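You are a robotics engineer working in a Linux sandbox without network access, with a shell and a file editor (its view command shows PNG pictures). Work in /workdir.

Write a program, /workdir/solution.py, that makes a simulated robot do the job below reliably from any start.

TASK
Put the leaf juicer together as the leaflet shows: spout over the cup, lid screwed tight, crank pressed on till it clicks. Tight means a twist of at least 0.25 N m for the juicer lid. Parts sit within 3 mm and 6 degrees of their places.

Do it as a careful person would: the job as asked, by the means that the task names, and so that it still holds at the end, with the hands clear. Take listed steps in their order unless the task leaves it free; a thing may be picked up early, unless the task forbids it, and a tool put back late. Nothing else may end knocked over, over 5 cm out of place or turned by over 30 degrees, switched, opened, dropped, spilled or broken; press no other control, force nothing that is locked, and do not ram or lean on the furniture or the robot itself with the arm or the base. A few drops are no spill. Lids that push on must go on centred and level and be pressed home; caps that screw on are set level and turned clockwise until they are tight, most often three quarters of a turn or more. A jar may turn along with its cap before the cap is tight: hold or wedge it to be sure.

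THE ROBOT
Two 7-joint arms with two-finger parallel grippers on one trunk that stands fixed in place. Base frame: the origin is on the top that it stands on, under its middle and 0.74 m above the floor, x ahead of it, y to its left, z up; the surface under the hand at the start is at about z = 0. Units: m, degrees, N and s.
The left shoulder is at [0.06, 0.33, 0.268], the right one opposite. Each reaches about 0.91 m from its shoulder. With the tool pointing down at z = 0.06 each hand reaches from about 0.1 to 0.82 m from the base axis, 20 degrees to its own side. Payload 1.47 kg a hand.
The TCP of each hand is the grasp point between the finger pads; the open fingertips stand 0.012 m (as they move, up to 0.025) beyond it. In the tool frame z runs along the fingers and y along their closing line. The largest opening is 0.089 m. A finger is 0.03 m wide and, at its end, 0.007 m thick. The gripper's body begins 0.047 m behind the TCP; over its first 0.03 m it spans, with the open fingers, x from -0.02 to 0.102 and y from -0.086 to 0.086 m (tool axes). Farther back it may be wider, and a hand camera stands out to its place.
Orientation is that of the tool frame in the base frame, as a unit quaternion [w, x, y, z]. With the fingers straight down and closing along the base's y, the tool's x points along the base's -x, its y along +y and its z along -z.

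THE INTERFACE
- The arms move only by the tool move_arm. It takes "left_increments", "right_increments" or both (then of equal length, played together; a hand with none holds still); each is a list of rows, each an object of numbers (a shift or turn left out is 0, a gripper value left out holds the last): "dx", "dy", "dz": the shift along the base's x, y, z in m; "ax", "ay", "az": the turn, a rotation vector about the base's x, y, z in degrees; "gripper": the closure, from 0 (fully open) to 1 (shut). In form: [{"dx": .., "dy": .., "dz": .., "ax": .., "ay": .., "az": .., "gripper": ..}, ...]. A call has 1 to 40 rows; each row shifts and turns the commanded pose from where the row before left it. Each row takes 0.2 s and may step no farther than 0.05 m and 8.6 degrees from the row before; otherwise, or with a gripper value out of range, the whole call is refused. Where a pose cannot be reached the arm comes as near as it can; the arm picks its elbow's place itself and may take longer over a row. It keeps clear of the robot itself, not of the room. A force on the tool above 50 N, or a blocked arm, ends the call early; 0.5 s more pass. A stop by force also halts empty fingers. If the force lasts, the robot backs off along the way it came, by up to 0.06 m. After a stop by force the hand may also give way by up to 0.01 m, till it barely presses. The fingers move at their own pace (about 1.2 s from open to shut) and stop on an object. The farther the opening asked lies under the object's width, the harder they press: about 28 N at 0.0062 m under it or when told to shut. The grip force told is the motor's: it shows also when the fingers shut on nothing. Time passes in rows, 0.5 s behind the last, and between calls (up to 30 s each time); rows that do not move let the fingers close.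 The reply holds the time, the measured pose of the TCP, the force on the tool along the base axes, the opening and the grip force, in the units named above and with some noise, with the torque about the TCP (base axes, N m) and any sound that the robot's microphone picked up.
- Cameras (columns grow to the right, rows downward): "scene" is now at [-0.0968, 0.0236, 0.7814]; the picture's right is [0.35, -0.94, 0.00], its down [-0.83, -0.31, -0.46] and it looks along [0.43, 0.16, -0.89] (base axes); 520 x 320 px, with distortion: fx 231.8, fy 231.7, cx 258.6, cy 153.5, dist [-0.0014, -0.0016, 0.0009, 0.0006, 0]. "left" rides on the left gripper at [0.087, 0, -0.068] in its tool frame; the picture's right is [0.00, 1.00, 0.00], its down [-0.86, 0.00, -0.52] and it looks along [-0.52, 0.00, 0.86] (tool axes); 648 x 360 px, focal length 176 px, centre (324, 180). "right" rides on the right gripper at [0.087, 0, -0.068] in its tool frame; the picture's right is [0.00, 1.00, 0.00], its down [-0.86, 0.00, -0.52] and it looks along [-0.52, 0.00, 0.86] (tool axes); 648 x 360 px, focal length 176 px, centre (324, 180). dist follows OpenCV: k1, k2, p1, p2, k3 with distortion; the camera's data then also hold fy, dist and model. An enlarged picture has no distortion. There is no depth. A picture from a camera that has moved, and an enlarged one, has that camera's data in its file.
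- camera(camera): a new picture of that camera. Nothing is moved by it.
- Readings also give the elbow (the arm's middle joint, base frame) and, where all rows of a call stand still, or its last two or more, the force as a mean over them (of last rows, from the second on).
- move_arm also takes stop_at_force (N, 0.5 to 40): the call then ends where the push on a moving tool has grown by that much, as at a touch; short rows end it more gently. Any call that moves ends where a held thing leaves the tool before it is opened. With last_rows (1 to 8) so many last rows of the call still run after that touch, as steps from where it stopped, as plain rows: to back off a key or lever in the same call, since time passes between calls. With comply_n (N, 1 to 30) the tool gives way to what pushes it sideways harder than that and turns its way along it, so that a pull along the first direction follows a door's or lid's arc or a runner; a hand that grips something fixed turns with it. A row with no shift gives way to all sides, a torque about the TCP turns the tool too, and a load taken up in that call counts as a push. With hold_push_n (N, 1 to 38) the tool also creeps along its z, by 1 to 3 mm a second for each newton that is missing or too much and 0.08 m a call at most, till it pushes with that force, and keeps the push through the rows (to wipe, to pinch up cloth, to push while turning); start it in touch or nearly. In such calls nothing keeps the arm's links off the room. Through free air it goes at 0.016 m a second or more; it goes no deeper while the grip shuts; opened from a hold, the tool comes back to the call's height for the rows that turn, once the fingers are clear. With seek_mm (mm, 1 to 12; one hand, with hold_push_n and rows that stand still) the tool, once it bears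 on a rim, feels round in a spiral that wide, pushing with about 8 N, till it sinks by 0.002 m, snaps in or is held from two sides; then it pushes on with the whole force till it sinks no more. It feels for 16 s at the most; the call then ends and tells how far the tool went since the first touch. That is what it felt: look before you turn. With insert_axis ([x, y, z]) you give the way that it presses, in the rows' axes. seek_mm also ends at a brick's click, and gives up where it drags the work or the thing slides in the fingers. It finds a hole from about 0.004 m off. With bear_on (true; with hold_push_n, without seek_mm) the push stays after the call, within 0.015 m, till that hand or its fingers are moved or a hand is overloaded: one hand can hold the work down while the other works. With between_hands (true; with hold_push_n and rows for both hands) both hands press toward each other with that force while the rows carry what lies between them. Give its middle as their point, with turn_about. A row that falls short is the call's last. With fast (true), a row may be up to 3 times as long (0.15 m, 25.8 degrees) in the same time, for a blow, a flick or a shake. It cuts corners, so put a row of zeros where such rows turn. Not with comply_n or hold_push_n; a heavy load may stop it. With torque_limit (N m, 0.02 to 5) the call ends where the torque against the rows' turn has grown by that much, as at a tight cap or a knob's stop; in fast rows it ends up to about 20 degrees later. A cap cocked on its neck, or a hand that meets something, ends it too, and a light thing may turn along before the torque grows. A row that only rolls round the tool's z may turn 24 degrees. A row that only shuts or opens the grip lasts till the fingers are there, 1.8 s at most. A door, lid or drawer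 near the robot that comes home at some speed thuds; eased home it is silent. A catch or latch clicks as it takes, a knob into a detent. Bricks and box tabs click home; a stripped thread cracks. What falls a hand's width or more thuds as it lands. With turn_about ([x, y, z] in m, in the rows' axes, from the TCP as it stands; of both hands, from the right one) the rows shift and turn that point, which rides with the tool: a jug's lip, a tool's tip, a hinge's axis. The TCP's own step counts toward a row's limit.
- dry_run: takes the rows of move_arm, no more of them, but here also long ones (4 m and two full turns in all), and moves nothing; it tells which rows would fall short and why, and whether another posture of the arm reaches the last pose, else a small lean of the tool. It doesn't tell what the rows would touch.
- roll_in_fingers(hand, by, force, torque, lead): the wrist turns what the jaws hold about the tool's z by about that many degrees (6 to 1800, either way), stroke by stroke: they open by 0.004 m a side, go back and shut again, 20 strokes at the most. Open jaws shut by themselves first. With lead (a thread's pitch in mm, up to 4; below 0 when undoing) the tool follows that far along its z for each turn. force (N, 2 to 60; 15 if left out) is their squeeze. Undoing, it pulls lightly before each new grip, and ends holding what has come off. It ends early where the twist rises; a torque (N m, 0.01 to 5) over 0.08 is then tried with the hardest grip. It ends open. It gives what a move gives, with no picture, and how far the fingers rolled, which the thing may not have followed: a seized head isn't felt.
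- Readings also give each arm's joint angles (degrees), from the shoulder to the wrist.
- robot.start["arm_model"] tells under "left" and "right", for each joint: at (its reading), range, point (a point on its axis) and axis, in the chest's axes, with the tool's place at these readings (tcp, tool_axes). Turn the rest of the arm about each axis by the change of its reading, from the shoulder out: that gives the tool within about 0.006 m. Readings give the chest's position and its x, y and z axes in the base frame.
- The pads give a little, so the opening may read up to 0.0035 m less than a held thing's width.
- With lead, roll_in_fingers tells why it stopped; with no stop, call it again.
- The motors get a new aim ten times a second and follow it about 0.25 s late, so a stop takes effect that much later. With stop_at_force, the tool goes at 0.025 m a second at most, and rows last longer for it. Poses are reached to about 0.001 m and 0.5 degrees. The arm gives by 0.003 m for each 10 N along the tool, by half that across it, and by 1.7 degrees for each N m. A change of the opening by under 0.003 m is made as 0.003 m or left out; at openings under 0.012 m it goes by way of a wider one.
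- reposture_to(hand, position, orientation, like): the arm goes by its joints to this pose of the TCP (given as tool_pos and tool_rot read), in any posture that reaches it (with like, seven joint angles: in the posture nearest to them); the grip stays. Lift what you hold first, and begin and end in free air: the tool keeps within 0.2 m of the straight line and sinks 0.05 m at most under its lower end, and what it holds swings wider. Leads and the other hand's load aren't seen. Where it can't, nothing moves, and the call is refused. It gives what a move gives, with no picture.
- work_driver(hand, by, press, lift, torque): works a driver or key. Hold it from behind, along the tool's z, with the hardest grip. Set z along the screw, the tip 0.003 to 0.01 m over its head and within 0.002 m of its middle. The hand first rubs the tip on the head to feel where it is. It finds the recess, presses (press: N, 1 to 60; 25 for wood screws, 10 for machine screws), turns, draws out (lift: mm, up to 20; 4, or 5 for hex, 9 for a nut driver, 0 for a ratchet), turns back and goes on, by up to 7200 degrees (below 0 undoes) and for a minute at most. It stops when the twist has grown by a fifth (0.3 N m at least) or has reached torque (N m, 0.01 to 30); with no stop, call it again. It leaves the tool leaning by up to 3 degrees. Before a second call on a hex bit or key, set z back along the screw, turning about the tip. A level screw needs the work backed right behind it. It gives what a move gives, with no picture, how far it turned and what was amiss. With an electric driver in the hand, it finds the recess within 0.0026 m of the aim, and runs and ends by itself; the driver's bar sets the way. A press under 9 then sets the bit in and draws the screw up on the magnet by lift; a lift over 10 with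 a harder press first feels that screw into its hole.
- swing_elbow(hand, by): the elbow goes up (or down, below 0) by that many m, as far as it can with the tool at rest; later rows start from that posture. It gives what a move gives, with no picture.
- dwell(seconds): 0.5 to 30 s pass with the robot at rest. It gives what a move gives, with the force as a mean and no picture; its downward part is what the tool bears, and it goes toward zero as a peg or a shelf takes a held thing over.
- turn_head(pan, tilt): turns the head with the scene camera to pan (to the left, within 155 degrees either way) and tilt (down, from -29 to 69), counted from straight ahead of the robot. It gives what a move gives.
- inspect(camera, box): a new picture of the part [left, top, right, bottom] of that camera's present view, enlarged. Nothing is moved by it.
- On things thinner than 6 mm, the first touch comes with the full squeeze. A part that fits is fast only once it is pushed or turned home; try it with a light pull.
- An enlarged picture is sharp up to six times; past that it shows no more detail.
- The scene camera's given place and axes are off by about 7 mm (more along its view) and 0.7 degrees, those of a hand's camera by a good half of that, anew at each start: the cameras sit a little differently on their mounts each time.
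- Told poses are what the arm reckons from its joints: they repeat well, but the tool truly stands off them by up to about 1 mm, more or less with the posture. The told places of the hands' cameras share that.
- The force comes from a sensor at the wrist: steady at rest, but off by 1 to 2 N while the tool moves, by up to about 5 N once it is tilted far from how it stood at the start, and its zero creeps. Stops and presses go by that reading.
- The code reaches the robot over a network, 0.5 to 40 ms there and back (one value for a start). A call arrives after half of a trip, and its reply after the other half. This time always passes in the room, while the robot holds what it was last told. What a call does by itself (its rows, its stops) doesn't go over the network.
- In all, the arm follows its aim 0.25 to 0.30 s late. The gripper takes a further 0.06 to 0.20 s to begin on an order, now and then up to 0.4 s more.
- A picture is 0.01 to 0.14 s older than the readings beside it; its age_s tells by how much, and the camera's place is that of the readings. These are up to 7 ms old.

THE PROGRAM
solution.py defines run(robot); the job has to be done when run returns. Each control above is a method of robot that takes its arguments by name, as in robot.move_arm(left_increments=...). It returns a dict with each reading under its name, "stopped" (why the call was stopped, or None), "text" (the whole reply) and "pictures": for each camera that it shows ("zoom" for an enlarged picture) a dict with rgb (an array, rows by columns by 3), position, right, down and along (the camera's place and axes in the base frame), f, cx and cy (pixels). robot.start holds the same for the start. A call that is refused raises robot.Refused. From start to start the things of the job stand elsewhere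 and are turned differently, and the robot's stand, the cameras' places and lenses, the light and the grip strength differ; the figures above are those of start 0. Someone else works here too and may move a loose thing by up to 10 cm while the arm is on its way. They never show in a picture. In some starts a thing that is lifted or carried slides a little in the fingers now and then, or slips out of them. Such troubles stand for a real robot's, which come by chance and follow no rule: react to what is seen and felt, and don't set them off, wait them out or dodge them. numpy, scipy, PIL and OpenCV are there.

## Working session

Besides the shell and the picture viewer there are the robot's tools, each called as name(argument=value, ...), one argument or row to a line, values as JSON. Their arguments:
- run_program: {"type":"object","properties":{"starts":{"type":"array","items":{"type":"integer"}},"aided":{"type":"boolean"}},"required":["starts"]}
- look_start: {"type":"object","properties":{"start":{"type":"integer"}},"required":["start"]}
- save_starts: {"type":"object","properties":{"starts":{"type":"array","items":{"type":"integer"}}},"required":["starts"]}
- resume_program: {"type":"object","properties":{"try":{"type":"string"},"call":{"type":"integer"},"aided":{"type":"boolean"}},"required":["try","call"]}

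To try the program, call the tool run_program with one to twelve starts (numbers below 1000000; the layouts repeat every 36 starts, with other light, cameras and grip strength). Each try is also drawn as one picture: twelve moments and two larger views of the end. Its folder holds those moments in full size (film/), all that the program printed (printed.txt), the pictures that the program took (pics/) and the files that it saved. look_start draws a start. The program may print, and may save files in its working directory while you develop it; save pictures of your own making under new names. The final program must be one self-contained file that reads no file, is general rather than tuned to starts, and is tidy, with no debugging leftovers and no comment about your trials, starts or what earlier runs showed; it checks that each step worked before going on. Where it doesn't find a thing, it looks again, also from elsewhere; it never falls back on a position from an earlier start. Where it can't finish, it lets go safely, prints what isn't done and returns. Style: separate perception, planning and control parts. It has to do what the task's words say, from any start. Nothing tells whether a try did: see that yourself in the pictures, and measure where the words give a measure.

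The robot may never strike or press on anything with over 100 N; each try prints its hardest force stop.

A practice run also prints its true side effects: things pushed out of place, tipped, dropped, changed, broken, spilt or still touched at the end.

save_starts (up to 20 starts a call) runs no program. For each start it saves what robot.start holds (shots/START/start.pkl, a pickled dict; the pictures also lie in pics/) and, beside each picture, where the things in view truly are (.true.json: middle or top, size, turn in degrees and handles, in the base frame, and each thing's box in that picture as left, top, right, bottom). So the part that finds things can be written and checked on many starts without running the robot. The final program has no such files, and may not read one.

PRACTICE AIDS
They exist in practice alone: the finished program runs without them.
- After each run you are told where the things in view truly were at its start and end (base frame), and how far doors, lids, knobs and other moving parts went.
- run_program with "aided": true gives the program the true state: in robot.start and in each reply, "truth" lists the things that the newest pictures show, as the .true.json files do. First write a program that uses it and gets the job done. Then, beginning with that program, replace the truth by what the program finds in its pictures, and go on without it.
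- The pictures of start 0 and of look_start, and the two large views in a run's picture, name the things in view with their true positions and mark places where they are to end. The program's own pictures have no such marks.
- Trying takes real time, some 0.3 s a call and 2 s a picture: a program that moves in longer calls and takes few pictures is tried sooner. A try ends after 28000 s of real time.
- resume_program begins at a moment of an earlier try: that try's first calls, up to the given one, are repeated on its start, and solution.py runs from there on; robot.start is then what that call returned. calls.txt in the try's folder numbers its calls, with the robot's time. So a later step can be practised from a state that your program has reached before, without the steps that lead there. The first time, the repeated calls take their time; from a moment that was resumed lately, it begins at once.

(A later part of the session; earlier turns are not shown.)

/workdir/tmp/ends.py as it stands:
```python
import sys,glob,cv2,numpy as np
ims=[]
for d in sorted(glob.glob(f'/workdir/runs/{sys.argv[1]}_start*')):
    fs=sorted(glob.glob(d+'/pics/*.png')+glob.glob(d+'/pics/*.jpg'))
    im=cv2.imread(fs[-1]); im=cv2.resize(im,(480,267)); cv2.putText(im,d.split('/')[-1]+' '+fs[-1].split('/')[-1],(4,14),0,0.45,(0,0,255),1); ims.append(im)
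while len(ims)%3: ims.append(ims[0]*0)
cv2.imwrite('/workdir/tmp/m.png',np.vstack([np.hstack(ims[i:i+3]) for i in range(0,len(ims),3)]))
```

View /workdir/tmp/m2.png

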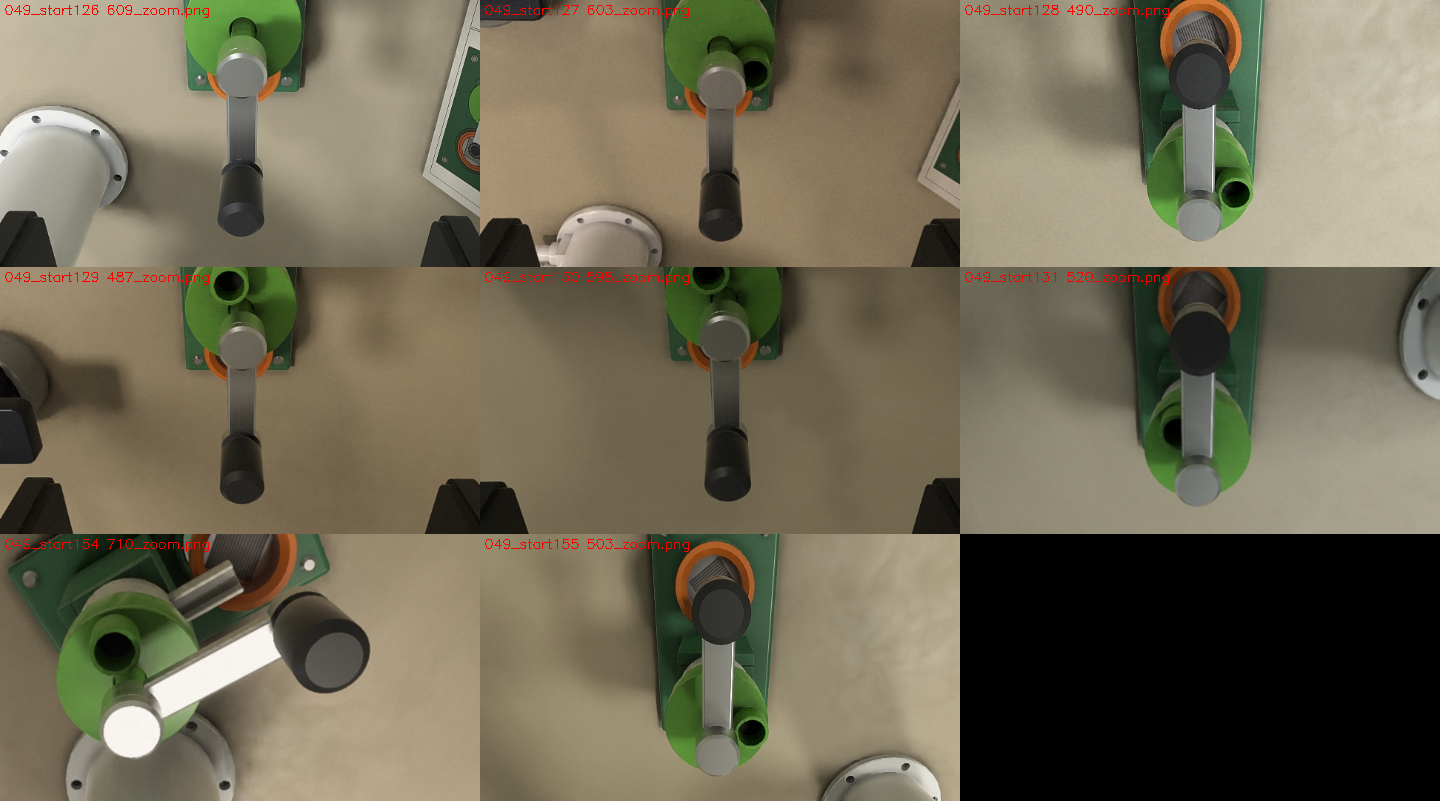

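View /workdir/tmp/m.png

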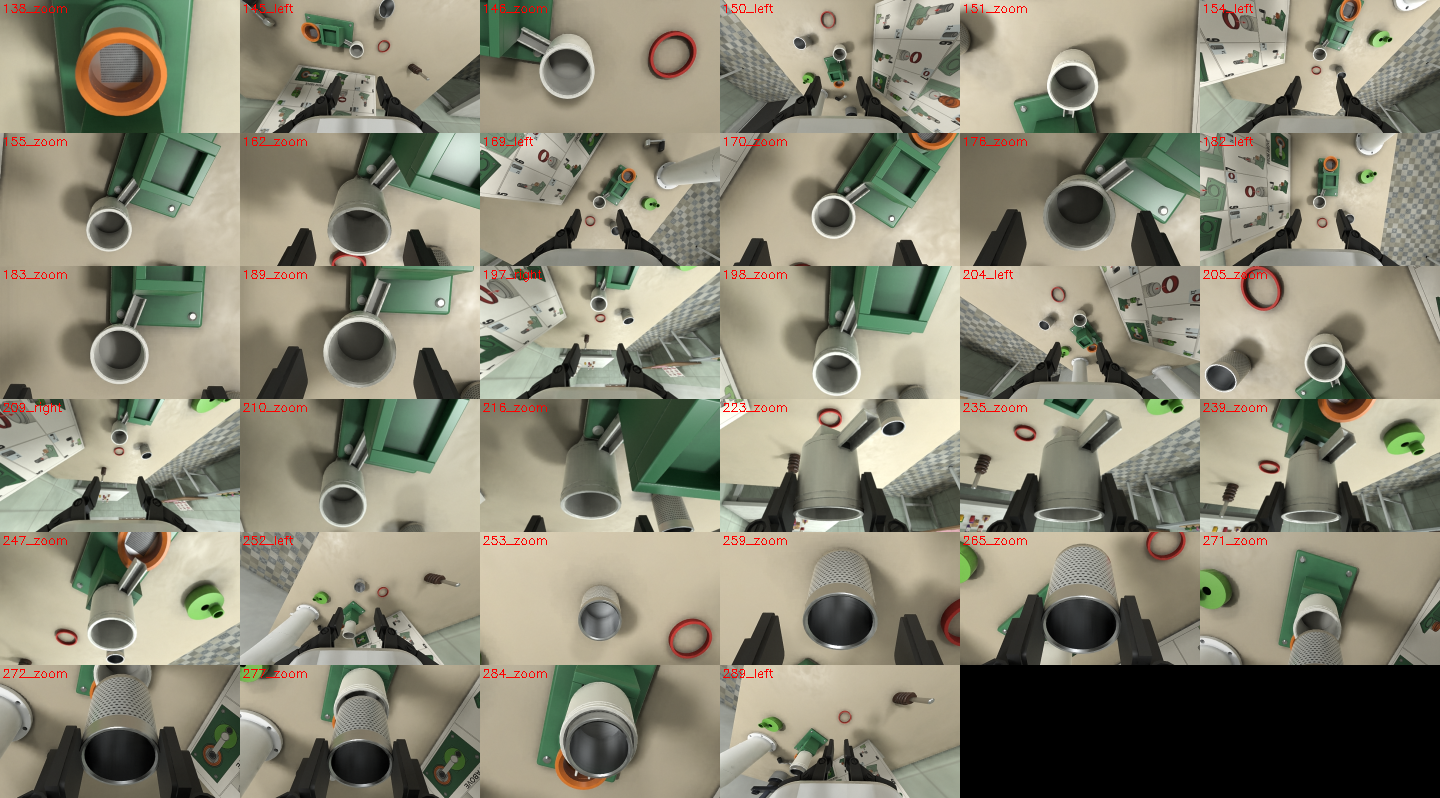

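run_program(
  starts=[133,134,135,136,137,138,139,140],
)

```text
start 133: the program ran to its end; ended at 644 s after 448 calls; force stops 0; side effects: none; picture: runs/050_start133/film.png
truly, at the start (base frame, m): juice cup middle [0.086, -0.077, 0.026], turned -17.0 degrees; foam sieve middle [0.287, 0.001, 0.012], turned -146.0 degrees; spouted bowl middle [0.369, 0.077, 0.035], turned 11.0 degrees; strainer basket middle [0.208, 0.365, 0.031], turned 0.0 degrees; seal ring middle [0.25, 0.437, 0.005], turned 118.0 degrees; juicer auger middle [0.596, 0.417, 0.053], turned 76.0 degrees; juicer lid middle [0.129, 0.124, 0.022], turned -12.0 degrees; juicer crank middle [0.45, 0.207, 0.011], turned -36.0 degrees; juicer leaflet middle [0.628, 0.057, 0.133], turned -127.0 degrees
truly, at the end (base frame, m): juice cup middle [0.28, 0.226, 0.038], turned 88.0 degrees; foam sieve middle [0.281, 0.226, 0.062], turned -131.0 degrees; spouted bowl middle [0.317, 0.262, 0.113], turned -134.0 degrees; juicer auger middle [0.328, 0.273, 0.152], turned 62.0 degrees; juicer lid middle [0.328, 0.273, 0.157], turned -38.0 degrees; juicer crank middle [0.305, 0.25, 0.211], turned -135.0 degrees; juicer leaflet middle [0.628, 0.057, 0.133], turned -127.0 degrees
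The juicer is put together.

start 134: the program ran to its end; ended at 628 s after 447 calls; force stops 0; side effects: none; picture: runs/050_start134/film.png
truly, at the start (base frame, m): juice cup middle [0.449, 0.346, 0.026], turned -7.0 degrees; foam sieve middle [0.059, 0.137, 0.012], turned 107.0 degrees; spouted bowl middle [0.458, 0.633, 0.035], turned 68.0 degrees; strainer basket middle [0.54, 0.574, 0.031], turned -174.0 degrees; seal ring middle [0.428, 0.455, 0.005], turned 113.0 degrees; juicer auger middle [0.51, 0.175, 0.053], turned 68.0 degrees; juicer lid middle [0.194, 0.301, 0.022], turned -120.0 degrees; juicer crank middle [0.206, 0.097, 0.011], turned -6.0 degrees; juicer leaflet middle [0.599, 0.009, 0.133], turned -136.0 degrees
truly, at the end (base frame, m): juice cup middle [0.281, 0.226, 0.038], turned -51.0 degrees; foam sieve middle [0.282, 0.226, 0.062], turned 122.0 degrees; spouted bowl middle [0.317, 0.262, 0.113], turned -135.0 degrees; juicer auger middle [0.328, 0.273, 0.152], turned 68.0 degrees; juicer lid middle [0.328, 0.274, 0.157], turned -144.0 degrees; juicer crank middle [0.304, 0.249, 0.211], turned -135.0 degrees
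The juicer is put together.

start 135: the program ran to its end; ended at 612 s after 444 calls; force stops 0; side effects: none; picture: runs/050_start135/film.png
truly, at the start (base frame, m): juice cup middle [0.119, -0.211, 0.026], turned -173.0 degrees; foam sieve middle [0.259, -0.511, 0.012], turned 41.0 degrees; spouted bowl middle [0.307, 0.165, 0.035], turned 109.0 degrees; strainer basket middle [0.142, 0.182, 0.031], turned -19.0 degrees; seal ring middle [0.117, -0.028, 0.005], turned -15.0 degrees; juicer auger middle [0.365, -0.185, 0.053], turned 19.0 degrees; juicer lid middle [0.281, -0.382, 0.022], turned 159.0 degrees; juicer crank middle [0.387, -0.561, 0.011], turned -179.0 degrees; juicer leaflet middle [0.631, -0.216, 0.133], turned -79.0 degrees
truly, at the end (base frame, m): juice cup middle [0.238, -0.241, 0.038], turned 68.0 degrees; foam sieve middle [0.238, -0.241, 0.062], turned 86.0 degrees; spouted bowl middle [0.239, -0.19, 0.113], turned -90.0 degrees; strainer basket middle [0.238, -0.174, 0.127], turned -64.0 degrees; juicer auger middle [0.239, -0.175, 0.152], turned 34.0 degrees; juicer lid middle [0.239, -0.174, 0.157], turned -160.0 degrees; juicer crank middle [0.239, -0.209, 0.211], turned -90.0 degrees
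The juicer is put together.

start 136: the program ran to its end; ended at 637 s after 460 calls; force stops 0; side effects: none; picture: runs/050_start136/film.png
truly, at the start (base frame, m): juice cup middle [0.272, 0.07, 0.026], turned -31.0 degrees; foam sieve middle [0.252, -0.191, 0.012], turned 63.0 degrees; spouted bowl middle [0.196, 0.274, 0.035], turned 58.0 degrees; strainer basket middle [0.288, 0.429, 0.031], turned -42.0 degrees; seal ring middle [0.146, 0.135, 0.005], turned -177.0 degrees; juicer auger middle [0.091, -0.08, 0.053], turned -73.0 degrees; juicer lid middle [0.226, -0.432, 0.022], turned 90.0 degrees; juicer crank middle [0.213, -0.342, 0.011], turned 35.0 degrees; juicer leaflet middle [0.512, -0.157, 0.133], turned -104.0 degrees
truly, at the end (base frame, m): juice cup middle [0.189, -0.092, 0.038], turned 58.0 degrees; foam sieve middle [0.188, -0.091, 0.062], turned 63.0 degrees; spouted bowl middle [0.189, -0.041, 0.113], turned -89.0 degrees; strainer basket middle [0.188, -0.025, 0.127], turned -10.0 degrees; seal ring middle [0.188, -0.025, 0.153], turned 150.0 degrees; juicer auger middle [0.189, -0.025, 0.152], turned -86.0 degrees; juicer lid middle [0.188, -0.025, 0.157], turned 169.0 degrees; juicer crank middle [0.189, -0.059, 0.211], turned -90.0 degrees; juicer leaflet middle [0.512, -0.157, 0.133], turned -104.0 degrees
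The juicer is put together.

start 137: the program ran to its end; ended at 586 s after 424 calls; force stops 0; side effects: none; picture: runs/050_start137/film.png
truly, at the start (base frame, m): juice cup middle [0.137, 0.033, 0.026], turned -6.0 degrees; foam sieve middle [0.202, 0.317, 0.012], turned -76.0 degrees; spouted bowl middle [0.455, 0.463, 0.035], turned -38.0 degrees; strainer basket middle [0.538, 0.415, 0.031], turned -61.0 degrees; seal ring middle [0.523, 0.252, 0.005], turned 143.0 degrees; juicer auger middle [0.708, 0.591, 0.053], turned -126.0 degrees; juicer lid middle [0.345, 0.107, 0.022], turned -65.0 degrees; juicer crank middle [0.446, 0.201, 0.011], turned 110.0 degrees; juicer leaflet middle [0.592, 0.081, 0.133], turned -127.0 degrees
truly, at the end (base frame, m): juice cup middle [0.28, 0.227, 0.038], turned -5.0 degrees; foam sieve middle [0.28, 0.227, 0.062], turned -151.0 degrees; spouted bowl middle [0.317, 0.262, 0.113], turned -135.0 degrees; juicer auger middle [0.328, 0.273, 0.152], turned 68.0 degrees; juicer lid middle [0.328, 0.274, 0.157], turned -42.0 degrees; juicer crank middle [0.304, 0.249, 0.211], turned -135.0 degrees; juicer leaflet middle [0.592, 0.081, 0.133], turned -127.0 degrees
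The juicer is put together.

start 138: the program ran to its end; ended at 650 s after 464 calls; force stops 0; side effects: none; picture: runs/050_start138/film.png
truly, at the start (base frame, m): juice cup middle [0.297, 0.12, 0.026], turned -16.0 degrees; foam sieve middle [0.087, 0.134, 0.012], turned -136.0 degrees; strainer basket middle [0.36, 0.609, 0.031], turned -109.0 degrees; juicer auger middle [0.378, 0.507, 0.053], turned -18.0 degrees; juicer lid middle [0.093, -0.066, 0.022], turned -91.0 degrees; juicer crank middle [0.385, 0.401, 0.011], turned 36.0 degrees; juicer leaflet middle [0.59, 0.269, 0.133], turned -86.0 degrees
truly, at the end (base frame, m): juice cup middle [0.238, 0.259, 0.038], turned -119.0 degrees; foam sieve middle [0.238, 0.259, 0.062], turned -107.0 degrees; spouted bowl middle [0.239, 0.309, 0.113], turned -89.0 degrees; juicer auger middle [0.239, 0.325, 0.152], turned -76.0 degrees; juicer lid middle [0.238, 0.325, 0.157], turned -25.0 degrees; juicer crank middle [0.239, 0.292, 0.211], turned -89.0 degrees; juicer leaflet middle [0.59, 0.269, 0.133], turned -86.0 degrees
Trouble: the cup isn't under the hand.
The juicer is put together.

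start 139: the program ran to its end; ended at 920 s after 582 calls; force stops 0; side effects: none; picture: runs/050_start139/film.png
truly, at the start (base frame, m): juice cup middle [0.222, -0.13, 0.026], turned 0.0 degrees; foam sieve middle [0.362, 0.056, 0.012], turned 130.0 degrees; spouted bowl middle [0.434, -0.114, 0.035], turned 43.0 degrees; strainer basket middle [0.71, -0.464, 0.031], turned 145.0 degrees; seal ring middle [0.575, -0.236, 0.005], turned -24.0 degrees; juicer auger middle [0.515, -0.597, 0.053], turned -118.0 degrees; juicer lid middle [0.381, -0.047, 0.022], turned -12.0 degrees; juicer crank middle [0.054, -0.173, 0.011], turned 30.0 degrees; juicer leaflet middle [0.232, -0.574, 0.133], turned 122.0 degrees
truly, at the end (base frame, m): juice cup middle [0.368, -0.21, 0.038], turned 162.0 degrees; foam sieve middle [0.368, -0.21, 0.062], turned 40.0 degrees; spouted bowl middle [0.404, -0.246, 0.113], turned 136.0 degrees; juicer auger middle [0.415, -0.256, 0.152], turned -71.0 degrees; juicer lid middle [0.416, -0.257, 0.157], turned -55.0 degrees; juicer crank middle [0.391, -0.232, 0.211], turned 135.0 degrees
Trouble: the cup isn't where it was.
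Trouble: the crank slipped out of the fingers.
Trouble: the crank slipped out of the fingers.
Trouble: the crank isn't where it was.
The juicer is put together.

start 140: the program ran to its end; ended at 723 s after 517 calls; force stops 0; side effects: none; picture: runs/050_start140/film.png
truly, at the start (base frame, m): juice cup middle [0.109, -0.001, 0.026], turned -2.0 degrees; foam sieve middle [0.224, -0.132, 0.012], turned -165.0 degrees; spouted bowl middle [0.178, 0.203, 0.035], turned -47.0 degrees; strainer basket middle [0.315, 0.208, 0.031], turned 171.0 degrees; seal ring middle [0.39, 0.06, 0.005], turned -96.0 degrees; juicer auger middle [0.208, 0.48, 0.053], turned -153.0 degrees; juicer lid middle [0.242, -0.221, 0.022], turned -175.0 degrees; juicer crank middle [0.379, -0.212, 0.011], turned -96.0 degrees; juicer leaflet middle [0.57, 0.118, 0.133], turned -97.0 degrees
truly, at the end (base frame, m): juice cup middle [0.238, 0.008, 0.038], turned 90.0 degrees; foam sieve middle [0.238, 0.008, 0.062], turned -150.0 degrees; spouted bowl middle [0.238, 0.059, 0.113], turned -91.0 degrees; juicer lid middle [0.238, 0.075, 0.157], turned -178.0 degrees; juicer crank middle [0.238, 0.043, 0.211], turned -90.0 degrees; juicer leaflet middle [0.57, 0.118, 0.133], turned -97.0 degrees
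Trouble: the cup doesn't go onto the base.
The juicer is put together.
```

```bash
cd /workdir; cmp solution.py runs/050_start140/solution.py && cmp solution.py runs/049_start126/solution.py && echo same; cat runs/049_*/printed.txt runs/050_*/printed.txt | sort | uniq -c | sort -rn; grep -lc slipped runs/049_*/printed.txt runs/050_*/printed.txt; python3 tmp/ends.py 050; cp tmp/m.png tmp/m2.png; python3 - <<'E'
import glob,cv2,numpy as np
fs=[f for f in sorted(glob.glob('/workdir/runs/050_start140/pics/*.png')) if 40<int(f.split('/')[-1][:3])<175]
ims=[]
for f in fs[:30]:
    im=cv2.resize(cv2.imread(f),(240,133),interpolation=cv2.INTER_AREA); cv2.putText(im,f.split('/')[-1][:-4],(2,12),0,0.4,(0,0,255),1); ims.append(im)
while len(ims)%6: ims.append(ims[0]*0)
cv2.imwrite('/workdir/tmp/m.png',np.vstack([np.hstack(ims[i:i+6]) for i in range(0,len(ims),6)]))
E
grep -n "#" solution.py | grep -i "start\b\|trial\|run \|earlier run\|practice" | head
```

```text
same
     16 The juicer is put together.
      5 Trouble: the crank slipped out of the fingers.
      3 Trouble: the spout isn't where it seemed to be.
      2 Trouble: the bowl isn't under the hand.
      1 Trouble: the sieve isn't under the hand.
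      1 Trouble: the seal ring slipped out of the fingers.
      1 Trouble: the lid slipped out of the fingers.
      1 Trouble: the left arm was stopped on its way.
      1 Trouble: the cup slipped out of the fingers.
      1 Trouble: the cup isn't where it was.
      1 Trouble: the cup isn't under the hand.
      1 Trouble: the cup doesn't go onto the base.
      1 Trouble: the crank isn't where it was.
      1 Trouble: the crank isn't under the hand.
      1 Trouble: the auger slipped out of the fingers.
runs/049_start127/printed.txt
runs/049_start154/printed.txt
runs/050_start139/printed.txt
```

View /workdir/tmp/m2.png

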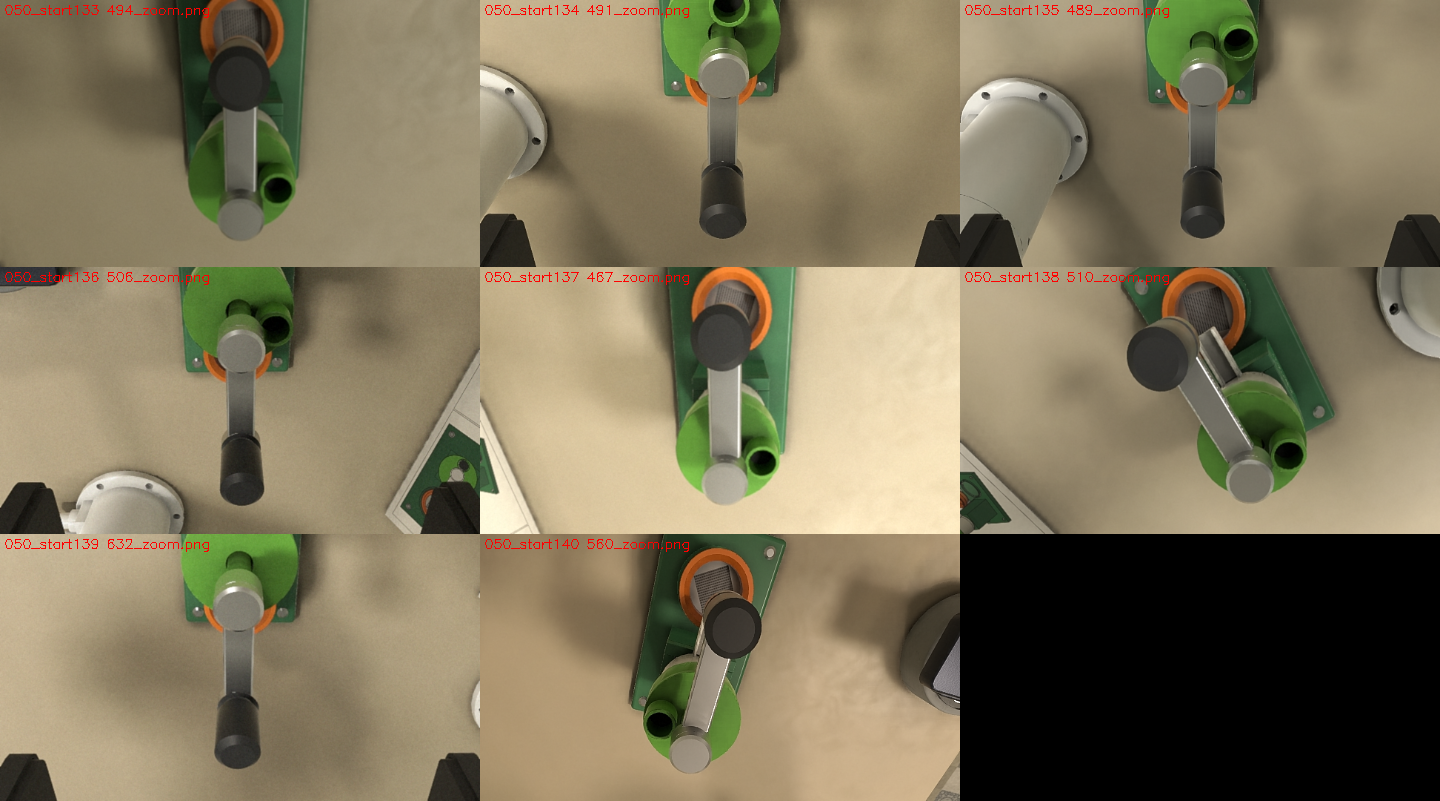

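View /workdir/tmp/m.png

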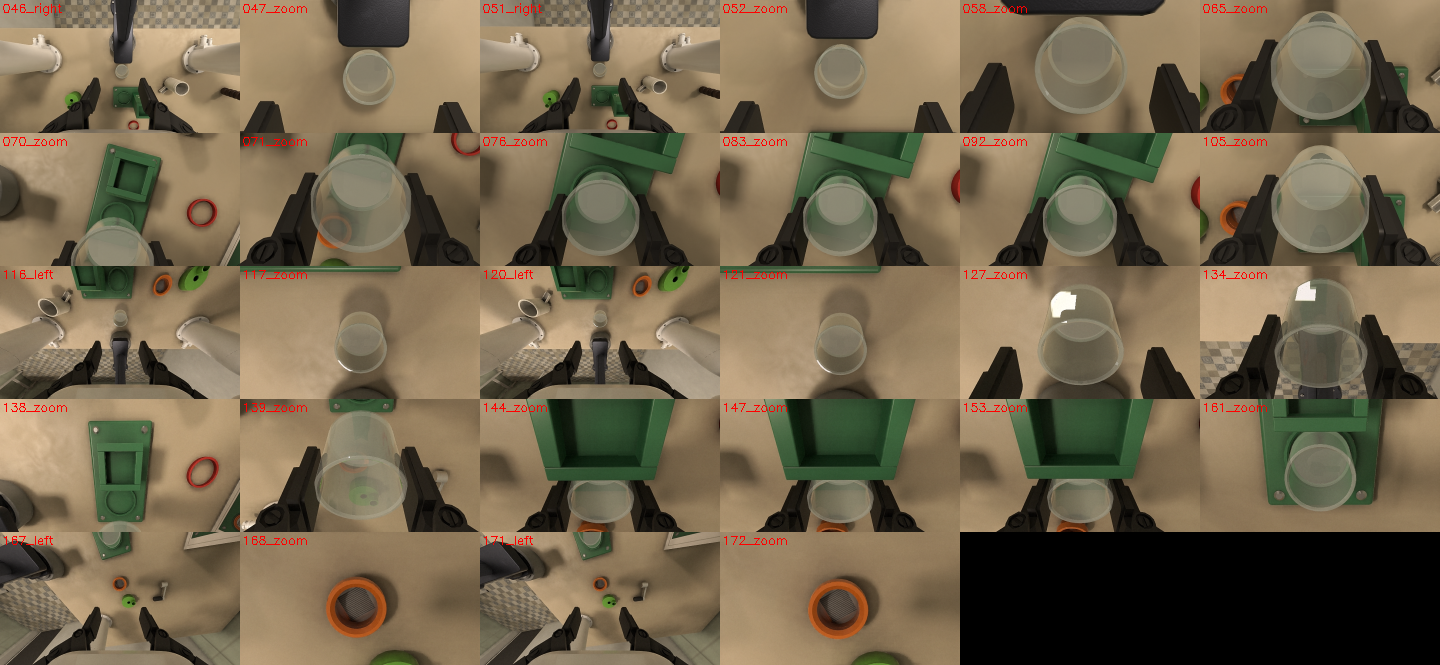

